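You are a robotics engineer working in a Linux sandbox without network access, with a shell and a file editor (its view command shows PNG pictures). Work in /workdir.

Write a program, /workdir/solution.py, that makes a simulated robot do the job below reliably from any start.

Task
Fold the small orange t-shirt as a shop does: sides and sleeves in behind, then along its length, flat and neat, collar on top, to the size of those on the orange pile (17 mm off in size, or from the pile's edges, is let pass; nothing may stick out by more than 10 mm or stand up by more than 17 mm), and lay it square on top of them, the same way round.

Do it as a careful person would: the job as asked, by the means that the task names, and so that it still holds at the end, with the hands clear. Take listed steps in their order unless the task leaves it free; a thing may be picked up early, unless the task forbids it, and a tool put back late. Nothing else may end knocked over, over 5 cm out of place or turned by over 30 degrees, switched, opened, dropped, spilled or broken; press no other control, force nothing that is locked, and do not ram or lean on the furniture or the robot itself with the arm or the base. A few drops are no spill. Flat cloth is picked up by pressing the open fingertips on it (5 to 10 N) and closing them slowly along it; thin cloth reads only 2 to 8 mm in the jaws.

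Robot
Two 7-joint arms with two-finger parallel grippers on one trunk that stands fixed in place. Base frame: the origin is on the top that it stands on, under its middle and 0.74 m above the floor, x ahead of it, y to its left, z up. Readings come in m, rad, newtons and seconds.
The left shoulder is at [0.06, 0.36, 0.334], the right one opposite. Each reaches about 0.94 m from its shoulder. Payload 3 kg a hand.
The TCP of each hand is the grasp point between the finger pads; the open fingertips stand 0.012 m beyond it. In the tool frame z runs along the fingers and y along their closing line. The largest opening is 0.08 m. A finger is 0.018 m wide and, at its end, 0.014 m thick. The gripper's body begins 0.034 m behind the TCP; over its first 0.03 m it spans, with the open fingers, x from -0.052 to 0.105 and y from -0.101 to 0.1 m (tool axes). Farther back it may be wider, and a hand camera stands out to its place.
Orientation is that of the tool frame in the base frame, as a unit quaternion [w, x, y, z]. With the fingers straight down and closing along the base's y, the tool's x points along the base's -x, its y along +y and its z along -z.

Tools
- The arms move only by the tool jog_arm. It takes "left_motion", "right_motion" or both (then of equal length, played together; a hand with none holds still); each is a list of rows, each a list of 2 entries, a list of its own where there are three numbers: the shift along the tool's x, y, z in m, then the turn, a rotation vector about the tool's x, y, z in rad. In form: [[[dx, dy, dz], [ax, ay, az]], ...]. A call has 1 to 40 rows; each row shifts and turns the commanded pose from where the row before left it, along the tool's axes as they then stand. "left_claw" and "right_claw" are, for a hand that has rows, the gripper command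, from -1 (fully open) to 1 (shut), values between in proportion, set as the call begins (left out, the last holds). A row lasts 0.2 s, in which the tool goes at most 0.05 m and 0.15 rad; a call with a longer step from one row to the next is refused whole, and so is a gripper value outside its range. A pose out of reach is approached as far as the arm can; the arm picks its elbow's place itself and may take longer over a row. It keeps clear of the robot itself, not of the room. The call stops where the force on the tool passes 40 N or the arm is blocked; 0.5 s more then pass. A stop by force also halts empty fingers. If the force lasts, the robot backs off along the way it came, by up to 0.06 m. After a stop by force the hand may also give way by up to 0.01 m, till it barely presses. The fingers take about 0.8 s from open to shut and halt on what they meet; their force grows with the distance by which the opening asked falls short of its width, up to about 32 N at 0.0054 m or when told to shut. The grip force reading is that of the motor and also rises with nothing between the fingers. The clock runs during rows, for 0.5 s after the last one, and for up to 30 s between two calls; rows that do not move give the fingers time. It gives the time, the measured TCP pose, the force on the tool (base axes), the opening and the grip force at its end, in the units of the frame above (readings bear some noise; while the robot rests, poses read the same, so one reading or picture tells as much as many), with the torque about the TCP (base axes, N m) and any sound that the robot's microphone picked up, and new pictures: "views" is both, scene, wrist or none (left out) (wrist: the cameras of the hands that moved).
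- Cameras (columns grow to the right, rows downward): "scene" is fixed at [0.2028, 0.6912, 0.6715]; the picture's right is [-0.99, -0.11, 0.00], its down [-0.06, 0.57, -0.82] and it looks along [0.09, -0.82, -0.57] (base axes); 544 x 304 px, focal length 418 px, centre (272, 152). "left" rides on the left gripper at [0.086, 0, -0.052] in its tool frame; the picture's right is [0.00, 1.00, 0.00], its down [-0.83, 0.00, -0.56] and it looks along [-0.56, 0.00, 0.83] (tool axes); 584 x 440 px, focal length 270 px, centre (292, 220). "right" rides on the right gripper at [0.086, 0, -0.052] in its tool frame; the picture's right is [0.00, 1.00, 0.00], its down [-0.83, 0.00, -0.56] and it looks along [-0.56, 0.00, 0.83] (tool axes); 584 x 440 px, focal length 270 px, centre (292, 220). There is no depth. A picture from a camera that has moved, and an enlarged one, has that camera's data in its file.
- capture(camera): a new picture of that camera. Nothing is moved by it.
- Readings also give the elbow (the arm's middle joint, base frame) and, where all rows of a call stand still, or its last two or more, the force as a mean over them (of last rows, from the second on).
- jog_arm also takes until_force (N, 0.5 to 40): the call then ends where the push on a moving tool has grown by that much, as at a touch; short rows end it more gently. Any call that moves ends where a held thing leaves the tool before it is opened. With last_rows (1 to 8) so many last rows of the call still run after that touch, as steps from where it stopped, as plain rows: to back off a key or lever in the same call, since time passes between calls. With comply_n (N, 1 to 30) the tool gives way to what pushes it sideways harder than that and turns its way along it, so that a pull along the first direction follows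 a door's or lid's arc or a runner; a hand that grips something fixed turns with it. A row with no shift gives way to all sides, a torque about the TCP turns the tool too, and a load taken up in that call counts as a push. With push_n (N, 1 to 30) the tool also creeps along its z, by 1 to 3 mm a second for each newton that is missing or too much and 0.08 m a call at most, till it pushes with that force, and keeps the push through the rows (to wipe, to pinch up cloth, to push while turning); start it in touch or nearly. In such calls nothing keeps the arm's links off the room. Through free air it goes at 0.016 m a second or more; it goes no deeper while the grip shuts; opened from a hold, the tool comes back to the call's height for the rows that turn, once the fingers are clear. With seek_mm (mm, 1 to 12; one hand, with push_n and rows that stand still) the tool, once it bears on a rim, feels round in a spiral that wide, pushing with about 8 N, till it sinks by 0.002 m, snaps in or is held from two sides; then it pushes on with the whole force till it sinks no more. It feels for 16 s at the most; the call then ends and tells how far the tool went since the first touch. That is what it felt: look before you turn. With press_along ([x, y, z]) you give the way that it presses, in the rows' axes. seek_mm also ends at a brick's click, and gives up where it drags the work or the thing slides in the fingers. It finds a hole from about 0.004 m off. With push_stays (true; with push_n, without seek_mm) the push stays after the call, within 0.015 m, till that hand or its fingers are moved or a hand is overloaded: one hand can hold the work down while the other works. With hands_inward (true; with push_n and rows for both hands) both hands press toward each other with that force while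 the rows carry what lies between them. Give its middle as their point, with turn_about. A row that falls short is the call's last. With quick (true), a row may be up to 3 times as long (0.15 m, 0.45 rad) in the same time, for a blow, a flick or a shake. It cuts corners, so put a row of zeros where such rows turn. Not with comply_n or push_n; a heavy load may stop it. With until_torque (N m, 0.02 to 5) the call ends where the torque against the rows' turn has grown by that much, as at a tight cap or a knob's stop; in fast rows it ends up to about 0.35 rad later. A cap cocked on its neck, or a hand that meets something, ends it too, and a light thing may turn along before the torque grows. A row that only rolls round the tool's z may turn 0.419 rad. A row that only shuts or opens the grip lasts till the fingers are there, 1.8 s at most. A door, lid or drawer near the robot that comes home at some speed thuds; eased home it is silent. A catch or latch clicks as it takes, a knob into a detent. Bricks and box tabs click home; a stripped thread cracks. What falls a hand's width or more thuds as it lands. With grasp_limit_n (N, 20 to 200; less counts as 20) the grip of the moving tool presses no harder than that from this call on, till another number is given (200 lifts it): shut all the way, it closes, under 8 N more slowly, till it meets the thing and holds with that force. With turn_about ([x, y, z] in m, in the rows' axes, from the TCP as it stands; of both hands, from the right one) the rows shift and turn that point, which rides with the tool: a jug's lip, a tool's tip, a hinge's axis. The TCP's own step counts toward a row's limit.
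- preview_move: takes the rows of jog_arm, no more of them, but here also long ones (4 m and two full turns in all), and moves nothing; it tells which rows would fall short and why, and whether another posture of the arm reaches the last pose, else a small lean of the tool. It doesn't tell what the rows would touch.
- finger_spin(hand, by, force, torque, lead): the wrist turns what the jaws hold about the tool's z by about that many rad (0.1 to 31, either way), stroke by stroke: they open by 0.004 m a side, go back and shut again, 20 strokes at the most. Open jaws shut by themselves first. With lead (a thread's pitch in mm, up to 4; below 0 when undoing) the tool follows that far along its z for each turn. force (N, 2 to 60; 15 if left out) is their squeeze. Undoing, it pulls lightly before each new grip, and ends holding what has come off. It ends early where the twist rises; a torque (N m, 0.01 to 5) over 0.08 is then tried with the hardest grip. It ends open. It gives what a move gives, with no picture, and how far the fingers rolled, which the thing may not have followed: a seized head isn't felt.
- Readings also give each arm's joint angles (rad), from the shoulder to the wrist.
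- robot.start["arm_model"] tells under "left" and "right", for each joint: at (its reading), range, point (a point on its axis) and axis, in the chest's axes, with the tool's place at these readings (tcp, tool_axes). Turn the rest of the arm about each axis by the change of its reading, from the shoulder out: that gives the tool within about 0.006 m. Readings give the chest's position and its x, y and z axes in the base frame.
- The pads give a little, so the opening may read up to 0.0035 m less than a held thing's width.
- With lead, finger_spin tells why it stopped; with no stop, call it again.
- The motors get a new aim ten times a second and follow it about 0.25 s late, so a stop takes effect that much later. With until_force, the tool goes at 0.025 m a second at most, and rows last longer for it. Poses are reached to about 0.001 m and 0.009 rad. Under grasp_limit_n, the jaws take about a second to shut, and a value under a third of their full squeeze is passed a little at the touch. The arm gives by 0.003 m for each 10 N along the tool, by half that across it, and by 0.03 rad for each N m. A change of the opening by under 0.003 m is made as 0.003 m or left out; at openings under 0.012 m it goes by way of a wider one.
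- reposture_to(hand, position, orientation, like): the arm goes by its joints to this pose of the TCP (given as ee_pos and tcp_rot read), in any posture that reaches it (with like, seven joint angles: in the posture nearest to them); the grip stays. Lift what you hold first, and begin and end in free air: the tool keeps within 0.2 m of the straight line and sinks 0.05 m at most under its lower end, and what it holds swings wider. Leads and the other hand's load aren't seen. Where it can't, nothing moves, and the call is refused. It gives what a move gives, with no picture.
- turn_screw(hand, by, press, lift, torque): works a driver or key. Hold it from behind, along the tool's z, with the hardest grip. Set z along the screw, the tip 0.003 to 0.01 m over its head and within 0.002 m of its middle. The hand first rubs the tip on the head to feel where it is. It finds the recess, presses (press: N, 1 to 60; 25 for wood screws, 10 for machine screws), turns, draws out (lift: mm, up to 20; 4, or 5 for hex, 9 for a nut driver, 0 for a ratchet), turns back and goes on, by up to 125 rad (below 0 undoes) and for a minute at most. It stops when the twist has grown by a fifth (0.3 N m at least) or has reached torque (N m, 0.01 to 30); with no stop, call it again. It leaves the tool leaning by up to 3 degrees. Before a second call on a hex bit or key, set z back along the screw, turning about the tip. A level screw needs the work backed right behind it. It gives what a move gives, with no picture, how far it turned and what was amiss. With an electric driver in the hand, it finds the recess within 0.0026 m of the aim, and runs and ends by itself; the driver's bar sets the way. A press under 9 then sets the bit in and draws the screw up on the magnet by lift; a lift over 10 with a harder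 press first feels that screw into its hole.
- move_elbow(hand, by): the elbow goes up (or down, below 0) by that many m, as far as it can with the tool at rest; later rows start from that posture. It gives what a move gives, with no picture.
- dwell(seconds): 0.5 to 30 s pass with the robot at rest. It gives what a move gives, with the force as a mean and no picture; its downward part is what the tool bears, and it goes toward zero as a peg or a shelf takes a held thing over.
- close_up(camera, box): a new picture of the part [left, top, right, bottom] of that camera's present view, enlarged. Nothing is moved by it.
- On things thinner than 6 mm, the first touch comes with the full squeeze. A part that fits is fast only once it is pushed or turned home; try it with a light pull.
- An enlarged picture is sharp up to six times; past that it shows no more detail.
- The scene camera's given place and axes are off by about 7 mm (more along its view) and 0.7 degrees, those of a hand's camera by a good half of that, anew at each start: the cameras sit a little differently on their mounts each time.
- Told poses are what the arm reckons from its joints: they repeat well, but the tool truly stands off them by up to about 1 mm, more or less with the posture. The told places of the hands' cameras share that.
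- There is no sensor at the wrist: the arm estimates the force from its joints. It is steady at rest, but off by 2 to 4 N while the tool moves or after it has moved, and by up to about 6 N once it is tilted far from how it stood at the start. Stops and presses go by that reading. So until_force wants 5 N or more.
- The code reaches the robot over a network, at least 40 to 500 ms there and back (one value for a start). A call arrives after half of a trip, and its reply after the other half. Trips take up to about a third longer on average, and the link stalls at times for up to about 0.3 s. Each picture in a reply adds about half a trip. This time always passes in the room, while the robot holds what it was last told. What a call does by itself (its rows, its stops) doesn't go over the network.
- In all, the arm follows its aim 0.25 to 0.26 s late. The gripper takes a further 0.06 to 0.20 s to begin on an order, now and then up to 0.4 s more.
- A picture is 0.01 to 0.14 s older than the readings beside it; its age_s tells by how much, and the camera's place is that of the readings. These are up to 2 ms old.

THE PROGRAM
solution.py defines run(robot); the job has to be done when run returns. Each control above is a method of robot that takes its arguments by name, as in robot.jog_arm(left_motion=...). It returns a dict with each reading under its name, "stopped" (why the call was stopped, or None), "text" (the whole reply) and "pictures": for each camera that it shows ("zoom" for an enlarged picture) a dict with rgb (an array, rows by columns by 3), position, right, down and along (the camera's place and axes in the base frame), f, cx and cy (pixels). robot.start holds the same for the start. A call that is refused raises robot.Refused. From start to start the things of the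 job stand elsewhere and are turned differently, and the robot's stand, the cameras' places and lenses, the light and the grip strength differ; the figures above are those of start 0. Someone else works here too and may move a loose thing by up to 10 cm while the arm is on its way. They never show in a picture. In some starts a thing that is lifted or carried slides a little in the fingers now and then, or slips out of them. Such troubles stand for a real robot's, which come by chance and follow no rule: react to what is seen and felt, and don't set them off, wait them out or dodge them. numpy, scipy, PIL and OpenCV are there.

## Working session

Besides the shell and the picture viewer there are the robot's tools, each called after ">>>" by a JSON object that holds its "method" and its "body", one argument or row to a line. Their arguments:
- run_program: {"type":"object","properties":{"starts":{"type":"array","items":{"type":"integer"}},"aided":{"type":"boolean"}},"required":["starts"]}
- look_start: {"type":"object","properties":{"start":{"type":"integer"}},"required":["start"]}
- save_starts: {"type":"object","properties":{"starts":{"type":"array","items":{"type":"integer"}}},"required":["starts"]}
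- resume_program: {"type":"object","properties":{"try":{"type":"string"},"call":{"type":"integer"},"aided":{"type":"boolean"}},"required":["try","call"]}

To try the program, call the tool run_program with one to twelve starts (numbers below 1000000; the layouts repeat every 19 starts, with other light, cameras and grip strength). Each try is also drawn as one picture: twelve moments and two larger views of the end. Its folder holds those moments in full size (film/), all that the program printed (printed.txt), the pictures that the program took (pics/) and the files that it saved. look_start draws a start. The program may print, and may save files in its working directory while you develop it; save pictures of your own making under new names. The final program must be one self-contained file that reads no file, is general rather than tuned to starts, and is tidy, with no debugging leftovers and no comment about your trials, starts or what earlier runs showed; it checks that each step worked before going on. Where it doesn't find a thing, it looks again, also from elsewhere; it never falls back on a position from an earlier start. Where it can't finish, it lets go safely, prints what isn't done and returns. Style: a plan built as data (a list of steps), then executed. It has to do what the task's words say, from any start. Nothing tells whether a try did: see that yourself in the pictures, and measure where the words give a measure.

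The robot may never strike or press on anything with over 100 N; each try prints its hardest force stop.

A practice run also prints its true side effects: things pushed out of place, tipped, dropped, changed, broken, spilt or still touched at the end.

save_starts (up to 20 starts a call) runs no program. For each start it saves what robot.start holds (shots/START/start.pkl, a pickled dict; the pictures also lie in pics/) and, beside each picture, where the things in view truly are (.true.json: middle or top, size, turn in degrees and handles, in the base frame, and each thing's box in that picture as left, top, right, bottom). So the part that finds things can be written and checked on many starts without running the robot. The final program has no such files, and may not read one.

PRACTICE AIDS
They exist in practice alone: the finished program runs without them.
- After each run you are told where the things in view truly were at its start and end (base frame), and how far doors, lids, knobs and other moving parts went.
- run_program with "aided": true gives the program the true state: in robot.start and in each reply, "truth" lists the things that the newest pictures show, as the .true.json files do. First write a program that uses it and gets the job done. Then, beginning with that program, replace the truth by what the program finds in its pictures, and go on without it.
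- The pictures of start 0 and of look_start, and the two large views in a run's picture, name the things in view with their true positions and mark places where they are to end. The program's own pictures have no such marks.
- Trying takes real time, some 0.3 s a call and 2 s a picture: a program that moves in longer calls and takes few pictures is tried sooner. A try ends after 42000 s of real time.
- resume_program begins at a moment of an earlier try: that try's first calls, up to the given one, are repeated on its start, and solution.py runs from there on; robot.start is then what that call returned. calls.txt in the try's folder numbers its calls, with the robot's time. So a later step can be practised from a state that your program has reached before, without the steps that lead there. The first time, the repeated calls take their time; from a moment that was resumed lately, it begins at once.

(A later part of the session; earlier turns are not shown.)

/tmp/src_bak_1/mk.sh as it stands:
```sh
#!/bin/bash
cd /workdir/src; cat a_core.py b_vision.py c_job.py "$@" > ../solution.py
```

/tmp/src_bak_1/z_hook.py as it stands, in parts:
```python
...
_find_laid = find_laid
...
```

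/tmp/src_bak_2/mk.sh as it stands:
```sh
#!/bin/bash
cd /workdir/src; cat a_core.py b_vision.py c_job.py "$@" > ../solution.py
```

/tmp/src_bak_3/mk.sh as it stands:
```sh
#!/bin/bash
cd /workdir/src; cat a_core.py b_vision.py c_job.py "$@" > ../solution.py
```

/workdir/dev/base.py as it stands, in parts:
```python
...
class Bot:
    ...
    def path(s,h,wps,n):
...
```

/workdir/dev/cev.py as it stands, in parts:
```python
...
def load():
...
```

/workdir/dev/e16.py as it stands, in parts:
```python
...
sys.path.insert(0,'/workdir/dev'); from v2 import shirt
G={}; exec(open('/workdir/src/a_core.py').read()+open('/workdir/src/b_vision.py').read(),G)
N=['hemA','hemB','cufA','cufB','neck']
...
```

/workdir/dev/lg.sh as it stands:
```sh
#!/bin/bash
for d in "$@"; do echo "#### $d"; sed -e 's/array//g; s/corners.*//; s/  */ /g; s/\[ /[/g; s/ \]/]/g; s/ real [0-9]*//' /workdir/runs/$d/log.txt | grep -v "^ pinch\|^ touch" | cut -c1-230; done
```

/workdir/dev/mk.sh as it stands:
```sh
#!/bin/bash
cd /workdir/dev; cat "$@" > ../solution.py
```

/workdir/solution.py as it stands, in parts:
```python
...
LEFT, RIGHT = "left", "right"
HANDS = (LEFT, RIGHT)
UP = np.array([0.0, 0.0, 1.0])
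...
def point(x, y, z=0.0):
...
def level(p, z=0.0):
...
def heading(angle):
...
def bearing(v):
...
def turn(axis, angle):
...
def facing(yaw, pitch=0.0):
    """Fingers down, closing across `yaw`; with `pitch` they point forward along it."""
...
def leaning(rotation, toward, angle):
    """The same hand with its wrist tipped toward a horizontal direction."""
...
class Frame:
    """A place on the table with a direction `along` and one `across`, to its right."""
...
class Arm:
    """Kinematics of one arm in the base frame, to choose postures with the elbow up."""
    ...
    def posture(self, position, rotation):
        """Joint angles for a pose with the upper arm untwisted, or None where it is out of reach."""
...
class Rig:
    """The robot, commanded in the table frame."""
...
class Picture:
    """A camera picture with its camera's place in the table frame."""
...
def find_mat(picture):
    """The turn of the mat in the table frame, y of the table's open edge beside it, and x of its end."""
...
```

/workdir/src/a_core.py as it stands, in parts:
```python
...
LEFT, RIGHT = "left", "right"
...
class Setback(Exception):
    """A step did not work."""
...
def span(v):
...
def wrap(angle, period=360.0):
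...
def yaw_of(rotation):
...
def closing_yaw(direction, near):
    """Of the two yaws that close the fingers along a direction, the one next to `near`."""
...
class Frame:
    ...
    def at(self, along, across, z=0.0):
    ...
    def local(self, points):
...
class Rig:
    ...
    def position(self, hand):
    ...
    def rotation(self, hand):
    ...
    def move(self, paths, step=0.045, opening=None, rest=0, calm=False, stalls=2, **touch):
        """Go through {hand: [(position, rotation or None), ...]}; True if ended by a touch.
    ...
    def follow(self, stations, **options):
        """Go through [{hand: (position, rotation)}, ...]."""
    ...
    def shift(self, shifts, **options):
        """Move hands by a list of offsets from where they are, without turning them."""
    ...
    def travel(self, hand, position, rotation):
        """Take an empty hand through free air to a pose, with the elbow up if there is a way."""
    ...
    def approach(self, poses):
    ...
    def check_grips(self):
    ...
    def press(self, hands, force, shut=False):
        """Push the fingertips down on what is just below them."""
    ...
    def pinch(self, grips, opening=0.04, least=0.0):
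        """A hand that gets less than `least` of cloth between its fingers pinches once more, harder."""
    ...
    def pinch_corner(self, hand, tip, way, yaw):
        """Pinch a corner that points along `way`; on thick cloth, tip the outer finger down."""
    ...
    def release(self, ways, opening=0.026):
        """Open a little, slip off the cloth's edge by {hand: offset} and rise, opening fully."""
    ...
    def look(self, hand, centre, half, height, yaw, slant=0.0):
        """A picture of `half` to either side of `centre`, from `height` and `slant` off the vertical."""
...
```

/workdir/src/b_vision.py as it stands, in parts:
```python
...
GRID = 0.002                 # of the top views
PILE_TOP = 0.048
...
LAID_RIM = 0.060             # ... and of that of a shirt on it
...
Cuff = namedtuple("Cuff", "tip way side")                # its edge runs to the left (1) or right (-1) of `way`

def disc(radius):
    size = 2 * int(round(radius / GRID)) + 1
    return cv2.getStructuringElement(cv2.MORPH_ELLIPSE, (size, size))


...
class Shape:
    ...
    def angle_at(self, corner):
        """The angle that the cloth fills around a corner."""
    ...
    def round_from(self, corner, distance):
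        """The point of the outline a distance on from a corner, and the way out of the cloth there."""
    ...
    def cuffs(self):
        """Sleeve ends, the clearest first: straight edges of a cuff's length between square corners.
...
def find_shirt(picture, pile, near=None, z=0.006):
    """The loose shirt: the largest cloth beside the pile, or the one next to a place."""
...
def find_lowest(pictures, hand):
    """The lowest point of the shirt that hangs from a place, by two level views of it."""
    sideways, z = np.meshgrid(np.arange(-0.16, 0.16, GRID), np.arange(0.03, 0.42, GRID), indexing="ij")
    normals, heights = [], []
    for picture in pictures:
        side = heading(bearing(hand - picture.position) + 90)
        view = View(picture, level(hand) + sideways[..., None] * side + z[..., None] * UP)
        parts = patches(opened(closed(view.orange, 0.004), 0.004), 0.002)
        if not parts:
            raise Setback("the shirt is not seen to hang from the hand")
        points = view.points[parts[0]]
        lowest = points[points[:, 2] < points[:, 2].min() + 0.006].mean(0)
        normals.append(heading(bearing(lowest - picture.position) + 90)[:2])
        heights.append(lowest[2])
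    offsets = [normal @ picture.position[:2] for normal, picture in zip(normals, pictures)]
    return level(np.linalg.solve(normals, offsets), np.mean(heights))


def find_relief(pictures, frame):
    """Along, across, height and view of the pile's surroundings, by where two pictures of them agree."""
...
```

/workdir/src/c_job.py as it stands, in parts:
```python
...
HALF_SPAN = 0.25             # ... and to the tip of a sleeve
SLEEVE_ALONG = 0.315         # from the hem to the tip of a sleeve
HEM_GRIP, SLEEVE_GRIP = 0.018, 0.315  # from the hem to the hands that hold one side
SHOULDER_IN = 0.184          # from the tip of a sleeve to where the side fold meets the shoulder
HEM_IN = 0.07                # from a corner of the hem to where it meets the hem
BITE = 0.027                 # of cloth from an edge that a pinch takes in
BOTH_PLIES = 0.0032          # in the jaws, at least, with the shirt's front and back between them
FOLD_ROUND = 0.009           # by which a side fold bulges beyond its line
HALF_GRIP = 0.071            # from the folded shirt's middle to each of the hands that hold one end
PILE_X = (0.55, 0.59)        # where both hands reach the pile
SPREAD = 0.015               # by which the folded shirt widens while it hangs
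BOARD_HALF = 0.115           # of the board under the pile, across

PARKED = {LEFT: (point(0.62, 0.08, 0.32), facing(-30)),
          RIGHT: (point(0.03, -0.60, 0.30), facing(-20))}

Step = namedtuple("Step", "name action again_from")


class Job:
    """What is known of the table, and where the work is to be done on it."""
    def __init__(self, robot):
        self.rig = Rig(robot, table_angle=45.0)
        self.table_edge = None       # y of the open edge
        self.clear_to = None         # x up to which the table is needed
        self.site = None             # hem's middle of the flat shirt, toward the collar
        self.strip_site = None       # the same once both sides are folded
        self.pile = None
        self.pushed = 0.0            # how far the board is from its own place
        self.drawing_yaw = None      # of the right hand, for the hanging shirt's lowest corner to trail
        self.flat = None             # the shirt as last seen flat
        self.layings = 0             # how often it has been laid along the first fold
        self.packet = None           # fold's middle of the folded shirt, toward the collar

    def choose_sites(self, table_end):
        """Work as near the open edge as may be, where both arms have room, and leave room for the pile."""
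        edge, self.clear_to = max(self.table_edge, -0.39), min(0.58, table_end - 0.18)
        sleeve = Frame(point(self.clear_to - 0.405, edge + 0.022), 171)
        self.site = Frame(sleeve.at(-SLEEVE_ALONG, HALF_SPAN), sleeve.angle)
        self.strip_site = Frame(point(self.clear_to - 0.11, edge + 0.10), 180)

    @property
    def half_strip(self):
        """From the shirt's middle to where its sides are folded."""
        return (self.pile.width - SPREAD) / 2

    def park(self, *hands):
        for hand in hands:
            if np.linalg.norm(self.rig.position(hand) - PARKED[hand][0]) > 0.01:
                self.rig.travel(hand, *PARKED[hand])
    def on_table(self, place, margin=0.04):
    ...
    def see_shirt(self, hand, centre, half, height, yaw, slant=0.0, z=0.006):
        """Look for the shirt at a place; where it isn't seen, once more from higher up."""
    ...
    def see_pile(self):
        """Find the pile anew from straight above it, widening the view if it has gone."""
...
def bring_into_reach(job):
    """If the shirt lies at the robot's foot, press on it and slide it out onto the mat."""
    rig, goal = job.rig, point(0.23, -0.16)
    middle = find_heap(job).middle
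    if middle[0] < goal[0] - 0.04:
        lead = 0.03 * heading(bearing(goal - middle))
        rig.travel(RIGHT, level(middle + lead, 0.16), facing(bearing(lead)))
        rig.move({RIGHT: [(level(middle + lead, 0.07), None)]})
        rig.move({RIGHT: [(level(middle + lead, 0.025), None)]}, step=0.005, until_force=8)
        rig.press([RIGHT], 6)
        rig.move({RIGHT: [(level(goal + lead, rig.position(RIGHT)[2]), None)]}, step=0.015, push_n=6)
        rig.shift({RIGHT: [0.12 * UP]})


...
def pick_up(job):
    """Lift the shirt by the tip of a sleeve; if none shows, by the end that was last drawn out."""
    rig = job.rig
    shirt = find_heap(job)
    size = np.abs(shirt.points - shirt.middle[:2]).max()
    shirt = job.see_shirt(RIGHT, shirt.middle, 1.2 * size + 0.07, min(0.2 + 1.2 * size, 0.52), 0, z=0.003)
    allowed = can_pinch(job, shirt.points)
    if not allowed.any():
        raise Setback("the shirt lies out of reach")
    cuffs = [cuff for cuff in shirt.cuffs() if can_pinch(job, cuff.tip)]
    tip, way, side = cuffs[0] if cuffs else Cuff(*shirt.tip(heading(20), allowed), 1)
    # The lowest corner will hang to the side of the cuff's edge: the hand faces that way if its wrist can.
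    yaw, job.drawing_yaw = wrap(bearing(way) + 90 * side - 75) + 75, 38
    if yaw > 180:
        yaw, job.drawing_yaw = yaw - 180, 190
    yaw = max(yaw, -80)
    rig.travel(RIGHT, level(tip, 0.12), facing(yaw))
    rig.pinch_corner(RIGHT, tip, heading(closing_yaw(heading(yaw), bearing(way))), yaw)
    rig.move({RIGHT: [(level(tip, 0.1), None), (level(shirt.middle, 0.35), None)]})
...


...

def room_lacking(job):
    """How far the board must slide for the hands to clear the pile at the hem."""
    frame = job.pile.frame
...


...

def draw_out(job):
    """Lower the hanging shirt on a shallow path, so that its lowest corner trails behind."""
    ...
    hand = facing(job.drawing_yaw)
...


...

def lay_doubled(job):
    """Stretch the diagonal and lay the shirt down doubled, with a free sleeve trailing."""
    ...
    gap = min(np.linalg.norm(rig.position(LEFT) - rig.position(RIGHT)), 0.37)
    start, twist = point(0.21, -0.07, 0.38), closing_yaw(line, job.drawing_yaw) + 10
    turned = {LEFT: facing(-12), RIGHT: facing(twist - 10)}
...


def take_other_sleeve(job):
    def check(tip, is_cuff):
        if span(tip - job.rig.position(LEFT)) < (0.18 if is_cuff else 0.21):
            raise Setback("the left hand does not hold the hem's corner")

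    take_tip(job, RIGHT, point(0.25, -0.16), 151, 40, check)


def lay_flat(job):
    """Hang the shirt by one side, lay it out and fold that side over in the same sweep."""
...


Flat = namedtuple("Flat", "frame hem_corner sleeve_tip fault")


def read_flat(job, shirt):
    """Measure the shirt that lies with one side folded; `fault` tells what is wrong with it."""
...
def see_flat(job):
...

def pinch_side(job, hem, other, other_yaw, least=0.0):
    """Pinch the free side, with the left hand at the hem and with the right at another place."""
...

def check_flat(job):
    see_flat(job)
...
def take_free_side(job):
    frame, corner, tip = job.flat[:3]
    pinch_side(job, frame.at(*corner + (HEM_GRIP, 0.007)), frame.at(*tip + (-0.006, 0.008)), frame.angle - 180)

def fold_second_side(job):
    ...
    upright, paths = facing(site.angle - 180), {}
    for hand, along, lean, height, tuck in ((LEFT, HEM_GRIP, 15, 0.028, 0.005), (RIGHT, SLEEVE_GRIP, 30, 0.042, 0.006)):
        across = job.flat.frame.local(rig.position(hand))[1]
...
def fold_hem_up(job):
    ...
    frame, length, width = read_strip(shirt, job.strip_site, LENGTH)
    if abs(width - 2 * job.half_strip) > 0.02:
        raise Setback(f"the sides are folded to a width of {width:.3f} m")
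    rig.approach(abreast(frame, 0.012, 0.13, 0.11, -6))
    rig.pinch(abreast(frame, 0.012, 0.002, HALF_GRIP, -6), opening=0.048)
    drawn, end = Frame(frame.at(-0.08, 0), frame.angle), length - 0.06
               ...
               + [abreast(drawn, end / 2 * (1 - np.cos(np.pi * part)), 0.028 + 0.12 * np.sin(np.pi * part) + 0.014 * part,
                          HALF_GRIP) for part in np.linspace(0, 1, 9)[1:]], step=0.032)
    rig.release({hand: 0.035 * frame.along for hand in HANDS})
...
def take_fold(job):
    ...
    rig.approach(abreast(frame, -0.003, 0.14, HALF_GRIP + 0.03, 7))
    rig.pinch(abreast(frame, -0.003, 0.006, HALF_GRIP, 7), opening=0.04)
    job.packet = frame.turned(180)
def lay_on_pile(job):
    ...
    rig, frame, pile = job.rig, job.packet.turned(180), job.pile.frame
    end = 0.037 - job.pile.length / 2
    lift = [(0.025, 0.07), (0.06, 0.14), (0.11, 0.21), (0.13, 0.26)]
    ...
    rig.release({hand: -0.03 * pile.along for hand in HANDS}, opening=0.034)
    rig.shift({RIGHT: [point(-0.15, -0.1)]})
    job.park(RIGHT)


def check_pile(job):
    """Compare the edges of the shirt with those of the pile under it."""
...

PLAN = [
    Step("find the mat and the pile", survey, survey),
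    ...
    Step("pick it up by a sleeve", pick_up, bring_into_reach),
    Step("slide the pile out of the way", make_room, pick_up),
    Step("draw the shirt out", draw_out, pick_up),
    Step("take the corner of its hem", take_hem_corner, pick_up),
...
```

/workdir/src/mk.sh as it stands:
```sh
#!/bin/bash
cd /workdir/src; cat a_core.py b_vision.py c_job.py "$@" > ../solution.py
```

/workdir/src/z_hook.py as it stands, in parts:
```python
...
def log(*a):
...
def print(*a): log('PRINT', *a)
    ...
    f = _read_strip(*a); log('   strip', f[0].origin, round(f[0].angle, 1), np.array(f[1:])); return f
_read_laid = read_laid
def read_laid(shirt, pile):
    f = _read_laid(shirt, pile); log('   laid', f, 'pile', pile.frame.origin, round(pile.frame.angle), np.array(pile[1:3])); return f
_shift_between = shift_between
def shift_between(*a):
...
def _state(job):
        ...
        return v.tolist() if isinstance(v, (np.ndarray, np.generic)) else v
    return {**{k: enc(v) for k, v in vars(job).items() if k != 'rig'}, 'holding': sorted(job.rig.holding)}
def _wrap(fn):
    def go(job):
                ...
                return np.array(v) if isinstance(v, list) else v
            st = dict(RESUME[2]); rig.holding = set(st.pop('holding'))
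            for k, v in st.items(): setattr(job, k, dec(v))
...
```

View /tmp/v.png

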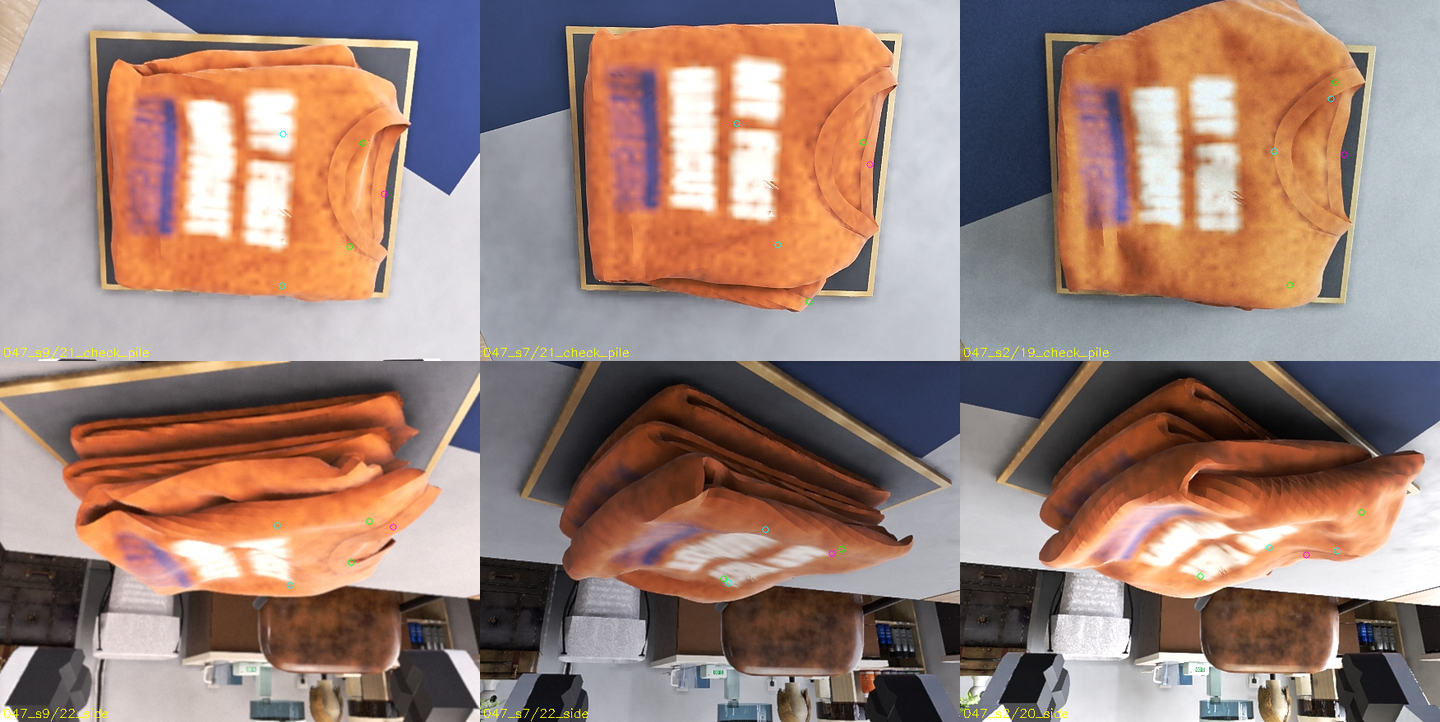

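```bash
cd /workdir && python3 dev/v2.py 3 500 o 0.32 -0.22 0.27 0.006 runs/047_start9/14_check_flat.pkl runs/047_start9/15_fold_hem_up.pkl runs/047_start9/16_turn_packet.pkl runs/047_start7/14_check_flat.pkl runs/047_start7/15_fold_hem_up.pkl runs/047_start7/16_turn_packet.pkl runs/047_start2/*check_flat.pkl runs/047_start2/*fold_hem_up.pkl runs/047_start2/*turn_packet.pkl; dev/lg.sh 047_start2 | grep "flat \|strip\|laid\|STEP lay\|STEP fold"
```

```text
STEP lay_doubled call 37 t=75 ('l', 0.0028) ('r', 0.0022)
STEP lay_flat call 51 t=105 ('l', 0.0028) ('r', 0.0031)
 flat [0.527 -0.17 0.] 174.9 [0.018 -0.163] [0.35 -0.227] it lies face up, the fold is crooked, the sleeve is not spread
STEP lay_folded call 65 t=142 ('l', 0.004) ('r', 0.0034)
STEP check_flat call 70 t=159
 pic 12_check_flat open 0.72 top 0.024 
 flat [0.534 -0.169 0.] 169.0 [0.003 -0.147] [0.333 -0.228] 
STEP fold_second_side call 79 t=179 ('l', 0.0025) ('r', 0.0028)
STEP fold_hem_up call 83 t=189
 strip [0.48 -0.278 0.] 178.9 [0.426 0.174]
 strip [0.357 -0.271 0.] 177.1 [0.22 0.186]
 strip [0.265 -0.122 0.] 273.5 [0.219 0.188]
STEP lay_on_pile call 125 t=303 ('l', 0.0059) ('r', 0.0031)
 laid [-0.003 -0.008 0.029 0.008] pile [0.592 -0.17 0.] 69 [0.226 0.186]
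```

View /tmp/v.png

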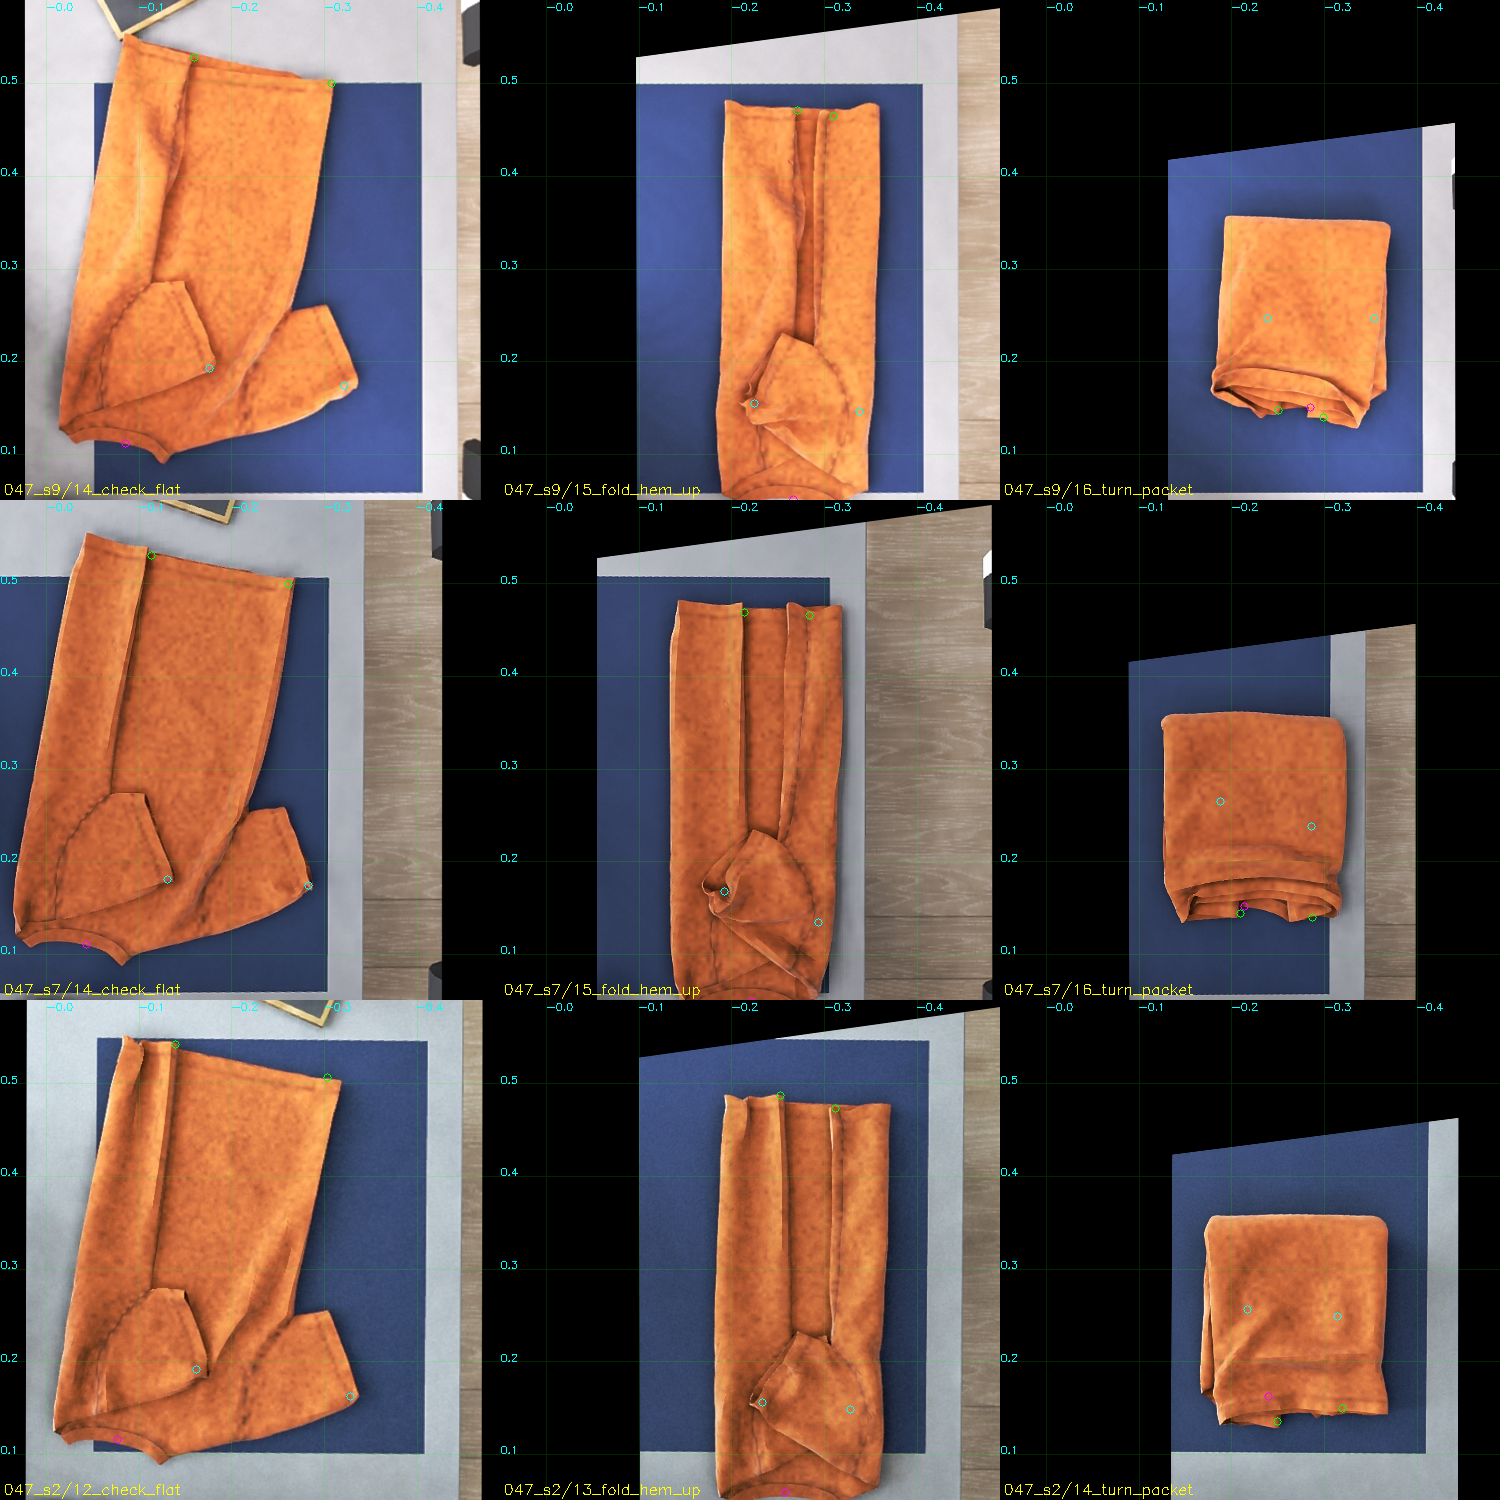

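```bash
cd /workdir && src/mk.sh && python3 - <<'E'
import pickle,glob,numpy as np,sys
G={}; exec(open('/workdir/solution.py').read(),G); globals().update(G)
sys.path.insert(0,'dev'); from tab import TAB
seen={}
for f in sorted(glob.glob('runs/*/01_survey.pkl')):
    k=int(f.split('start')[1].split('/')[0])%19
    d=pickle.load(open(f,'rb'))
    try: seen[k]=find_mat(Picture(d['pic'],d['axes']))
    except Exception as e: pass
AX=turn(UP,45)
for k in range(19): print(k,np.round(seen.get(k,[0]),3),(AX.T@level(TAB[k][1])).round(3)[:2],TAB[k][2]+45)
st=pickle.load(open('shots/0/start.pkl','rb'))
arms={h:Arm(st['arm_model'][h],np.array(st['chest position'])) for h in HANDS}
print(arms[LEFT].low,arms[LEFT].high)
def ik(h,p,R):
    q=arms[h].posture(AX@p,AX@R); return None if q is None else (q.round(2).tolist(), round(np.minimum(q-arms[h].low,arms[h].high-q).min(),2))
for side in (-35,-25,-10,5,20,35):
    R=facing(side+180,56); cam=point(0.15,-0.28,0.11)+0.33*heading(side); print('hang',side,ik(LEFT,cam-R@Rig.CAMERA,R))
for k in (18,8,12,2,5,7,11,15):
    c=AX.T@level(TAB[k][1]); F=Frame(c,TAB[k][2]+45); F2=Frame(c+F.across*(np.clip(c[0],.55,.59)-c[0])/F.across[0],F.angle); way=np.sign(c[0]-F2.origin[0])*F.across
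    for h in HANDS:
        R=leaning(facing(bearing(-way)),-way,35)
        print(k,h,[ik(h,G_.origin-d*way+0.017*UP,R) for G_,d in ((F2,0.16),(F,0.12))])
E
```

```text
0 [ 0.    -0.356  0.772] [ 0.526 -0.098] 100.0
1 [ 0.    -0.34   0.826] [ 0.564 -0.177] 95.0
2 [-0.567 -0.452  0.924] [ 0.728 -0.211] 67.0
3 [ 0.    -0.504  0.928] [ 0.573 -0.255] 81.0
4 [ 0.    -0.392  0.82 ] [ 0.602 -0.169] 113.0
5 [ 0.    -0.498  0.928] [ 0.725 -0.301] 109.0
6 [0] [ 0.583 -0.205] 102.0
7 [ 0.    -0.346  0.89 ] [ 0.663 -0.087] 71.0
8 [ 0.    -0.4    0.818] [ 0.506 -0.186] 99.0
9 [ 0.    -0.448  0.874] [ 0.629 -0.195] 118.0
10 [0] [ 0.59  -0.238] 81.0
11 [0] [ 0.715 -0.172] 104.0
12 [ 0.    -0.354  0.826] [ 0.559 -0.122] 99.0
13 [ 0.    -0.454  0.826] [ 0.517 -0.282] 88.0
14 [0] [ 0.56  -0.151] 104.0
15 [ 0.516 -0.348  0.926] [ 0.689 -0.094] 110.0
16 [ 0.    -0.492  0.872] [ 0.621 -0.281] 89.0
17 [-0.597 -0.45   0.818] [ 0.611 -0.262] 72.0
18 [-0.585 -0.398  0.728] [ 0.429 -0.158] 101.0
[-2.86234 -1.72788 -2.86234  0.10472 -2.86234 -0.57596 -3.64774] [2.86234 1.72788 2.86234 3.03687 2.86234 3.12414 2.07694]
hang -35 ([0.51, 1.0, 0.0, 1.06, 0.58, 1.88, -2.52], np.float64(0.73))
hang -25 ([0.45, 0.8, 0.0, 1.43, 0.64, 1.69, -2.53], np.float64(0.93))
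hang -10 ([0.37, 0.56, 0.0, 1.85, 0.76, 1.46, -2.55], np.float64(1.1))
hang 5 ([0.3, 0.35, 0.0, 2.21, 0.93, 1.28, -2.58], np.float64(0.83))
hang 20 ([0.27, 0.14, 0.0, 2.53, 1.14, 1.12, -2.62], np.float64(0.51))
hang 35 ([0.3, -0.08, 0.0, 2.83, 1.43, 0.98, -2.66], np.float64(0.21))
18 left [([-0.24, 0.7, 0.0, 1.92, 0.46, 1.05, 0.4], np.float64(1.03)), ([0.02, 0.5, 0.0, 2.32, 0.72, 0.83, 0.37], np.float64(0.72))]
18 right [None, None]
8 left [([-0.18, 0.76, 0.0, 1.79, 0.46, 1.1, 0.45], np.float64(0.97)), ([-0.06, 0.64, 0.0, 2.03, 0.57, 0.97, 0.44], np.float64(1.0))]
8 right [None, None]
12 left [([0.12, 0.4, 0.0, 2.6, 0.0, 0.14, -2.24], np.float64(0.44)), ([0.12, 0.4, 0.0, 2.6, 0.0, 0.14, -2.24], np.float64(0.44))]
12 right [([1.01, 1.3, 0.0, 0.77, -0.0, 1.06, -2.92], np.float64(0.42)), ([1.01, 1.3, 0.0, 0.77, -0.0, 1.06, -2.92], np.float64(0.42))]
2 left [([0.41, 0.31, 0.0, 2.74, -2.23, 0.55, -0.14], np.float64(0.3)), ([0.06, 0.51, 0.0, 2.3, -2.31, 0.34, -0.43], np.float64(0.55))]
2 right [([1.09, 0.83, 0.0, 1.74, -1.38, 0.39, -1.17], np.float64(0.9)), None]
5 left [([0.68, 0.83, 0.0, 1.7, -0.77, 0.94, -0.77], np.float64(0.9)), ([0.37, 0.79, 0.0, 1.79, -0.96, 0.77, -0.87], np.float64(0.94))]
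5 right [([0.68, 0.79, 0.0, 1.82, 1.7, 0.25, 1.08], np.float64(0.82)), None]
7 left [([0.35, 0.23, 0.0, 2.92, -2.35, 0.62, 0.02], np.float64(0.11)), ([0.05, 0.33, 0.0, 2.67, -2.52, 0.5, -0.14], np.float64(0.34))]
7 right [([1.21, 0.89, 0.0, 1.65, -1.26, 0.42, -1.25], np.float64(0.84)), ([1.11, 1.12, 0.0, 1.25, -0.96, 0.44, -1.67], np.float64(0.61))]
11 left [([0.62, 0.52, 0.0, 2.29, -1.08, 0.71, -0.52], np.float64(0.75)), ([0.24, 0.55, 0.0, 2.25, -1.36, 0.59, -0.62], np.float64(0.79))]
11 right [([0.97, 0.81, 0.0, 1.74, 2.18, 0.04, 0.91], np.float64(0.62)), None]
15 left [([0.58, 0.45, 0.0, 2.43, -1.1, 0.69, -0.41], np.float64(0.61)), ([0.21, 0.46, 0.0, 2.42, -1.42, 0.6, -0.46], np.float64(0.62))]
15 right [([1.06, 0.83, 0.0, 1.72, 2.05, 0.05, 1.03], np.float64(0.62)), None]
```

```bash
cd /workdir && cp -r src /tmp/src_bak_4 && python3 - <<'E'
import re
p='src/c_job.py'; s=open(p).read()
def rep(a,b,n=1):
    global s
    assert s.count(a)>=1,(a,s.count(a))
    assert n!=1 or s.count(a)==1,(a,s.count(a))
    s=s.replace(a,b)
def cut(a,b,new):
    global s
    i=s.index(a); j=s.index(b,i); s=s[:i]+new+s[j:]

rep('''HEM_IN = 0.07                # from a corner of the hem to where it meets the hem
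''','''HEM_IN = 0.075               # from a corner of the hem to where it meets the hem
DIAGONAL = 0.52              # from the tip of a sleeve to the far corner of the hem
''')
rep('''BOTH_PLIES = 0.0032          # in the jaws, at least, with the shirt's front and back between them
''','''BOTH_PLIES = 0.0032          # in the jaws, at least, with the shirt's front and back between them
ALL_PLIES = 0.004            # ... and with its folded sides as well
''')
rep('''BOARD_HALF = 0.115           # of the board under the pile, across
''','''BOARD_HALF = 0.115           # of the board under the pile, across
TRAILING = 31                # the bearing in which the shirt is drawn out from the right hand

HANGING = point(0.15, -0.28, 0.63)''')
rep('''0.63)
PARKED''','''0.63)
PARKED''')
rep('''Step = namedtuple("Step", "name action again_from")
''','''Step = namedtuple("Step", "name action again_from")
Corner = namedtuple("Corner", "tip way angle is_cuff")
Flat = namedtuple("Flat", "frame hem_corner sleeve_tip fault")
''')
rep('''Flat = namedtuple("Flat", "frame hem_corner sleeve_tip fault")


def read_flat''','''def read_flat''')
rep('''        self.drawing_yaw = None      # of the right hand, for the hanging shirt's lowest corner to trail
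''','''        self.hang = None             # from the right hand down to the shirt's lowest corner
        self.drawing_yaw = None      # of that hand, for this corner to trail
        self.drawings = 0            # how often the shirt has been drawn out by the present hold
''')
rep('''        self.packet = None           # fold's middle of the folded shirt, toward the collar
''','''        self.packet = None           # fold's middle of the folded shirt, toward the collar
        self.on_pile = False
''')
cut('''        edge, self.clear_to = max(''','''    @property''','''        self.clear_to = min(0.61, table_end - 0.18)
        edge, end = max(self.table_edge, -0.39), min(self.clear_to, 0.58)
        sleeve = Frame(point(end - 0.405, edge + 0.022), 171)
        self.site = Frame(sleeve.at(-SLEEVE_ALONG, HALF_SPAN), sleeve.angle)
        self.strip_site = Frame(point(end - 0.11, edge + 0.10), 180)

''')
rep('rig, goal = job.rig, point(0.23, -0.16)','rig, goal = job.rig, point(0.205, -0.16)')
rep('if middle[0] < goal[0] - 0.04:','if middle[0] < goal[0] - 0.02:')
cut('''    tip, way, side = cuffs[0] if''','''def room_lacking''','''    tip, way, side = cuffs[0] if cuffs else Cuff(*shirt.tip(heading(TRAILING), allowed), 0)
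    way = heading(bearing(way) - 20 * side)
    rig.travel(RIGHT, level(tip, 0.12), facing(closing_yaw(way, 10)))
    rig.pinch_corner(RIGHT, tip, way, 10)
    rig.move({RIGHT: [(level(tip, 0.1), None), (level(shirt.middle, 0.35), None)]})
    job.drawings = 0


def hang_up(job):
    job.park(LEFT)
    job.rig.travel(RIGHT, HANGING, facing(yaw_of(job.rig.rotation(RIGHT))))


def push_board(job, distance):
    """Slide the board with the pile away from the robot, or toward it, by its edge."""
    rig, start = job.rig, job.pile.frame
    way = np.sign(distance) * start.across
    lean, z, play = (33, 0.017, 0.034) if job.on_pile else (8, 0.0155, 0.031)
    hand = leaning(facing(bearing(-way)), -way, lean)
    begin = start.origin - (BOARD_HALF + 0.04) * way + z * UP
    end = begin + (play + abs(distance)) * way
    rig.travel(LEFT, begin + 0.14 * UP, hand)
    rig.move({LEFT: [(begin + 0.06 * UP, hand)]})
    if rig.move({LEFT: [(begin, None)]}, step=0.005, until_force=12):
        rig.shift({LEFT: [0.12 * UP]})
        raise Setback("the fingers met something beside the board")
    rig.move({LEFT: [(end, None)]}, step=0.012)
    rig.shift({LEFT: [-0.02 * way, -0.03 * way + 0.15 * UP]})
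    job.pile = job.pile._replace(frame=Frame(start.origin + abs(distance) * way, start.angle))
    job.pushed += (job.see_pile().frame.origin - start.origin) @ start.across


''')
cut('''def draw_out(job):''','''def lay_doubled''','''def see_hanging(job):
    """Find the shirt's lowest corner, and how the hand must be turned for it to trail."""
    rig, hand = job.rig, job.rig.position(RIGHT)
    pictures = [rig.picture(LEFT, level(hand, 0.13) + 0.33 * heading(side), facing(side + 180, 56), [150, 0, 434, 290])
                for side in (20, -25)]
    rig.check_grips()
    lowest = find_lowest(pictures, hand)
    yaw = yaw_of(rig.rotation(RIGHT)) + TRAILING - bearing(lowest - hand) + (0, 40)[job.drawings]
    job.hang, job.drawing_yaw = hand[2] - lowest[2], np.clip(wrap(yaw - 55) + 55, -85, 195)
    job.park(LEFT)


def draw_out(job):
    """Lower the hanging shirt on a shallow path, so that its lowest corner trails behind."""
    rig, hand, touch = job.rig, facing(job.drawing_yaw), point(0.38, -0.19)
    start, end = (touch + min(job.hang / (DIAGONAL - 0.02), 1) * (place - touch)
                  for place in (point(0.54, -0.09, 0.6), job.on_table(point(0.1, -0.35, 0.19))))
    rig.travel(RIGHT, HANGING, hand)
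    rig.move({RIGHT: [(start, hand)]}, calm=True, rest=2)
    rig.move({RIGHT: [(level(start + ahead * (end - start), start[2] + down * (end - start)[2]), hand)
                      for ahead, down in ((0.25, 0.1), (0.5, 0.3), (0.75, 0.6), (1, 1))]})
    job.drawings += 1


def see_corner(job, hand, guess, toward, yaw):
    """The outermost corner of the cloth toward a bearing."""
    shirt = job.see_shirt(hand, guess, 0.2, 0.3, yaw, slant=18)
    tip, way = shirt.tip(heading(toward), shirt.points[:, 0] < max(job.clear_to, shirt.middle[0]))
    if tip[1] < job.table_edge + 0.012:
        raise Setback("the corner hangs over the table's edge")
    way = heading(toward + np.clip(wrap(bearing(way) - toward), -35, 35))
    return Corner(tip, way, shirt.angle_at(tip), any(span(tip - cuff.tip) < 0.03 for cuff in shirt.cuffs()))


def take_corner(job, hand, corner, toward, yaw):
    """Pinch that corner, looking anew after a miss."""
    for _ in range(3):
        try:
            return job.rig.pinch_corner(hand, corner.tip, corner.way, yaw)
        except Setback:
            job.rig.check_grips()
            job.rig.shift({hand: [0.1 * UP]})
            job.rig.shift({hand: [0.02 * UP]}, opening=0.08)
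            corner = see_corner(job, hand, corner.tip, toward, yaw)
    raise Setback("the fingers do not get hold of the corner")


def take_hem_corner(job):
    corner = see_corner(job, LEFT, point(0.4, -0.17), TRAILING, -59)
    if corner.is_cuff or job.hang < DIAGONAL - 0.05:
        raise Setback("the right hand does not hold a sleeve's end")
    if corner.angle < 135 and span(corner.tip - job.rig.position(RIGHT)) > 0.32:
        return take_corner(job, LEFT, corner, TRAILING, -59)
    if job.drawings > 1:
        raise Setback("the hem's corner does not trail")
    return hang_up


''')
rep('''closing_yaw(line, job.drawing_yaw) + 10''','''closing_yaw(line, max(job.drawing_yaw, 0)) + 10''')
cut('''def take_other_sleeve(job):''','''def lay_flat''','''def take_other_sleeve(job):
    corner = see_corner(job, RIGHT, point(0.25, -0.16), 151, 40)
    if span(corner.tip - job.rig.position(LEFT)) < (0.18 if corner.is_cuff else 0.21):
        raise Setback("the left hand does not hold the hem's corner")
    take_corner(job, RIGHT, corner, 151, 40)


''')
cut('''def pinch_side(''','''def check_flat''','''def pinch_side(job, places, yaws, least=0.0):
    """Pinch the free side, with the left hand at the hem and with the right at the sleeve's end or the shoulder."""
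    grips = {hand: (job.on_table(place, 0.008), facing(job.flat.frame.angle + yaw))
             for hand, place, yaw in zip(HANDS, places, yaws)}
    job.rig.approach({hand: (place + 0.12 * UP, rotation) for hand, (place, rotation) in grips.items()})
    job.rig.pinch(grips, least=least)


def take_fold_line(job):
    """Pinch the hem and the shoulder at the ends of the line where the free side is to be folded."""
    shirt, corner, sleeve = see_flat(job)
    along = job.flat.frame.along
    hem, shoulder = shirt.round_from(corner, HEM_IN)[0], shirt.round_from(sleeve, -SHOULDER_IN)[0]
    pinch_side(job, (hem + 0.008 * along, shoulder - 0.014 * along), (90, 0), BOTH_PLIES)


def lay_folded(job):
    """Hang the shirt taut by that line and lay it on its other face, with the side on top."""
    rig, site, edge = job.rig, job.site, job.half_strip

    def station(short, z, lean=0, gap=0.364):
        """By the way that is left to the fold's place, the height, and the right hand's lean."""
        return {LEFT: (site.at(0.392 - gap, edge - short, z), leaning(facing(site.angle + 90), site.along, 10)),
                RIGHT: (site.at(0.392, edge - short, z), leaning(facing(site.angle), -site.across, lean))}

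    lift = [(0.2, 0.12, 0, 0.35), (0.2, 0.3), (0.3, 0.41), (0.47, 0.41)]
    sweep = [(0.47, 0.39), (0.41, 0.35), (0.28, 0.26, 8), (0.15, 0.16, 18), (0.06, 0.085, 22),
             (0.012, 0.045, 22), (0.004, 0.032, 22), (0.012, 0.022, 22, 0.36)]
    rig.follow([station(*row) for row in lift], step=0.04, rest=4)
    rig.follow([station(*row) for row in sweep], step=0.03)
    rig.release({LEFT: -0.025 * site.along + 0.008 * UP, RIGHT: 0.012 * site.along})


''')
rep('''    pinch_side(job, frame.at(*corner + (HEM_GRIP, 0.007)), frame.at(*tip + (-0.006, 0.008)), frame.angle - 180)''',
    '''    pinch_side(job, (frame.at(*corner + (HEM_GRIP, 0.007)), frame.at(*tip + (-0.006, 0.008))), (180, 180))''')
rep('(LEFT, HEM_GRIP, 15, 0.028, 0.005), (RIGHT, SLEEVE_GRIP, 30, 0.042, 0.006)','(LEFT, HEM_GRIP, 15, 0.028, 0.009), (RIGHT, SLEEVE_GRIP, 30, 0.042, 0.008)')
rep('''    if abs(width - 2 * job.half_strip) > 0.02:''','''    if not -0.03 < width - 2 * job.half_strip < 0.012:''')
rep('''HALF_GRIP, -6), opening=0.048)''','''HALF_GRIP, -6), opening=0.048, least=ALL_PLIES)''')
rep('''                          HALF_GRIP) for part in np.linspace(0, 1, 9)[1:]], step=0.032)''','''                          HALF_GRIP, lean=5) for part in np.linspace(0, 1, 9)[1:]], step=0.032)''')
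rep('''HALF_GRIP, 7), opening=0.04)''','''HALF_GRIP, 7), opening=0.04, least=ALL_PLIES)''')
rep('end = 0.037 - job.pile.length / 2','end = 0.031 - job.pile.length / 2')
rep('''    rig.shift({RIGHT: [point(-0.15, -0.1)]})
''','''    job.on_pile = True
    rig.shift({RIGHT: [point(-0.15, -0.1)]})
''')
cut('''def check_pile(job):''','''PLAN = [''','''def see_laid(job):
    frame = job.pile.frame
    return find_laid([job.rig.look(LEFT, frame.at(0, 0.045 * side), 0.26, 0.36, frame.angle - 90) for side in (-1, 1)], job.pile)


def tuck_in(job, side, along):
    """Push what sticks out at one side of the pile in with the flanks of the fingers."""
    rig, frame = job.rig, job.pile.frame
    hand, other = (LEFT, RIGHT)[::side]
    out = side * frame.across
    end = frame.at(np.clip(along, -0.07, 0.07), side * (job.pile.width / 2 + 0.009), PILE_TOP + 0.002)
    job.park(other)
    rig.travel(hand, end + 0.045 * out + 0.1 * UP, facing(bearing(-out)))
    rig.move({hand: [(end + 0.045 * out, None)]}, opening=0.03)
    rig.move({hand: [(end, None)]}, step=0.01)
    rig.shift({hand: [0.02 * out, 0.02 * out + 0.12 * UP]})
    rig.shift({hand: [0 * UP]}, opening=0.08)
    job.park(RIGHT)


def pat_down(job, summit):
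    """Press what stands up flat with the fingertips."""
    rig = job.rig
    rig.travel(LEFT, summit + 0.1 * UP, facing(job.pile.frame.angle - 180))
    rig.move({LEFT: [(summit + 0.02 * UP, None)]}, opening=0.014)
    rig.press([LEFT], 6)
    rig.shift({LEFT: [0.12 * UP]}, step=0.02)
    rig.shift({LEFT: [0 * UP]}, opening=0.08)


def check_pile(job):
    """Compare the shirt with the pile under it, and tidy what sticks out or stands up."""
    for _ in range(3):
        laid = see_laid(job)
        bulges = [(side, along) for side, (along, overhang) in zip((-1, 1), laid.sides) if overhang > 0.007]
        if not bulges and laid.summit[2] < HIGHEST:
            return
        for side, along in bulges:
            tuck_in(job, side, along)
        if not bulges:
            pat_down(job, laid.summit)
    see_laid(job)


def return_board(job):
    for _ in range(3):
        if abs(job.pushed) < 0.038:
            break
        job.see_pile()
        push_board(job, -job.pushed)
    if abs(job.pushed) > 0.045:
        raise Setback("the board is not back in its place")
    job.park(LEFT)


''')
rep('''TRAILING = 31 ''','''HIGHEST = 0.082              # of the shirt on the pile
TRAILING = 31 ''')
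rep('''    Step("slide the pile out of the way", make_room, pick_up),
''','''    Step("hang it up", hang_up, pick_up),
    Step("slide the pile out of the way", make_room, pick_up),
    Step("find its lowest corner", see_hanging, pick_up),
''')
open(p,'w').write(s)

p='src/b_vision.py'; s=open(p).read()
rep('np.arange(0.03, 0.42, GRID)','hand[2] - np.arange(0.24, 0.55, GRID)')
rep('''

def disc(radius)''','''Laid = namedtuple("Laid", "ends sides summit")           # overhangs, those of the sides with their places along


def disc(radius)''')
rep('''`way`
Laid''','''`way`
Laid''')
s+='''

def find_laid(pictures, pile):
    """How the shirt lies on the pile, by pictures from above the pile's left and right side."""
    outlines = [np.array(pile.frame.local(find_shirt(picture, None, pile.frame.origin, LAID_RIM).points))
                for picture in pictures]
    ends = np.mean([(-along.min(), along.max()) for along, _ in outlines], 0) - pile.length / 2
    sides = [(along[side * across > (side * across).max() - 0.004].mean(), (side * across).max() - pile.width / 2)
             for side, (along, across) in zip((-1, 1), outlines)]
    along, across, height, view = find_relief(pictures, pile.frame)
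    top = (np.abs(along) < pile.length / 2 - 0.008) & (np.abs(across) < pile.width / 2 - 0.008)
    return Laid(ends, sides, view.points[top][height[top].argmax()])
'''
open(p,'w').write(s)

p='src/z_hook.py'; s=open(p).read()
cut('_read_laid = read_laid','_shift_between =','''_find_laid = find_laid
def find_laid(pictures, pile):
    f = _find_laid(pictures, pile); log('   laid', f.ends, np.array(f.sides).ravel(), 'summit', np.array(pile.frame.local(f.summit)), f.summit[2].round(3), 'pile', pile.frame.origin, round(pile.frame.angle), np.array(pile[1:3])); return f
_find_lowest = find_lowest
def find_lowest(pictures, hand):
    f = _find_lowest(pictures, hand); log('   lowest', f - hand, round(bearing(f - hand))); return f
_see_corner = see_corner
def see_corner(job, hand, *a):
    f = _see_corner(job, hand, *a); log('   corner', f.tip, round(bearing(f.way)), 'angle', round(f.angle), 'cuff', f.is_cuff, 'span %.3f' % span(f.tip - job.rig.position(HANDS[hand == LEFT])), 'yaw', round(job.drawing_yaw)); return f
''')
rep("'holding': sorted(job.rig.holding)}","'holding': sorted(job.rig.holding), 'cam': {h: e.tolist() for h, e in job.rig.camera_error.items()}}")
rep("rig.holding = set(st.pop('holding'))","rig.holding = set(st.pop('holding')); rig.camera_error.update({h: np.array(e) for h, e in st.pop('cam', {}).items()})")
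open(p,'w').write(s)
E
sed -n 1,32p src/c_job.py; sed -n 1,16p src/b_vision.py
```

```text
# ---------------------------------------------------------------- the job

LENGTH = 0.425               # the flat shirt, from hem to collar
HALF_BODY = 0.155            # ... from its middle to a side seam
HALF_SPAN = 0.25             # ... and to the tip of a sleeve
SLEEVE_ALONG = 0.315         # from the hem to the tip of a sleeve
HEM_GRIP, SLEEVE_GRIP = 0.018, 0.315  # from the hem to the hands that hold one side
SHOULDER_IN = 0.184          # from the tip of a sleeve to where the side fold meets the shoulder
HEM_IN = 0.075               # from a corner of the hem to where it meets the hem
DIAGONAL = 0.52              # from the tip of a sleeve to the far corner of the hem
BITE = 0.027                 # of cloth from an edge that a pinch takes in
BOTH_PLIES = 0.0032          # in the jaws, at least, with the shirt's front and back between them
ALL_PLIES = 0.004            # ... and with its folded sides as well
FOLD_ROUND = 0.009           # by which a side fold bulges beyond its line
HALF_GRIP = 0.071            # from the folded shirt's middle to each of the hands that hold one end
PILE_X = (0.55, 0.59)        # where both hands reach the pile
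SPREAD = 0.015               # by which the folded shirt widens while it hangs
BOARD_HALF = 0.115           # of the board under the pile, across
HIGHEST = 0.082              # of the shirt on the pile
TRAILING = 31                # the bearing in which the shirt is drawn out from the right hand

HANGING = point(0.15, -0.28, 0.63)
PARKED = {LEFT: (point(0.62, 0.08, 0.32), facing(-30)),
          RIGHT: (point(0.03, -0.60, 0.30), facing(-20))}

Step = namedtuple("Step", "name action again_from")
Corner = namedtuple("Corner", "tip way angle is_cuff")
Flat = namedtuple("Flat", "frame hem_corner sleeve_tip fault")




# ---------------------------------------------------------------- seeing

GRID = 0.002                 # of the top views
PILE_TOP = 0.048
PILE_RIM = 0.032             # height of the pile's outline
LAID_RIM = 0.060             # ... and of that of a shirt on it
CUFF = 0.089                 # length of a sleeve's end

Pile = namedtuple("Pile", "frame length width picture")  # frame: its middle, toward the collars
Edge = namedtuple("Edge", "offset slope wobble")         # a straight side in a frame
Cuff = namedtuple("Cuff", "tip way side")                # its edge runs to the left (1) or right (-1) of `way`
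Laid = namedtuple("Laid", "ends sides summit")           # overhangs, those of the sides with their places along
```

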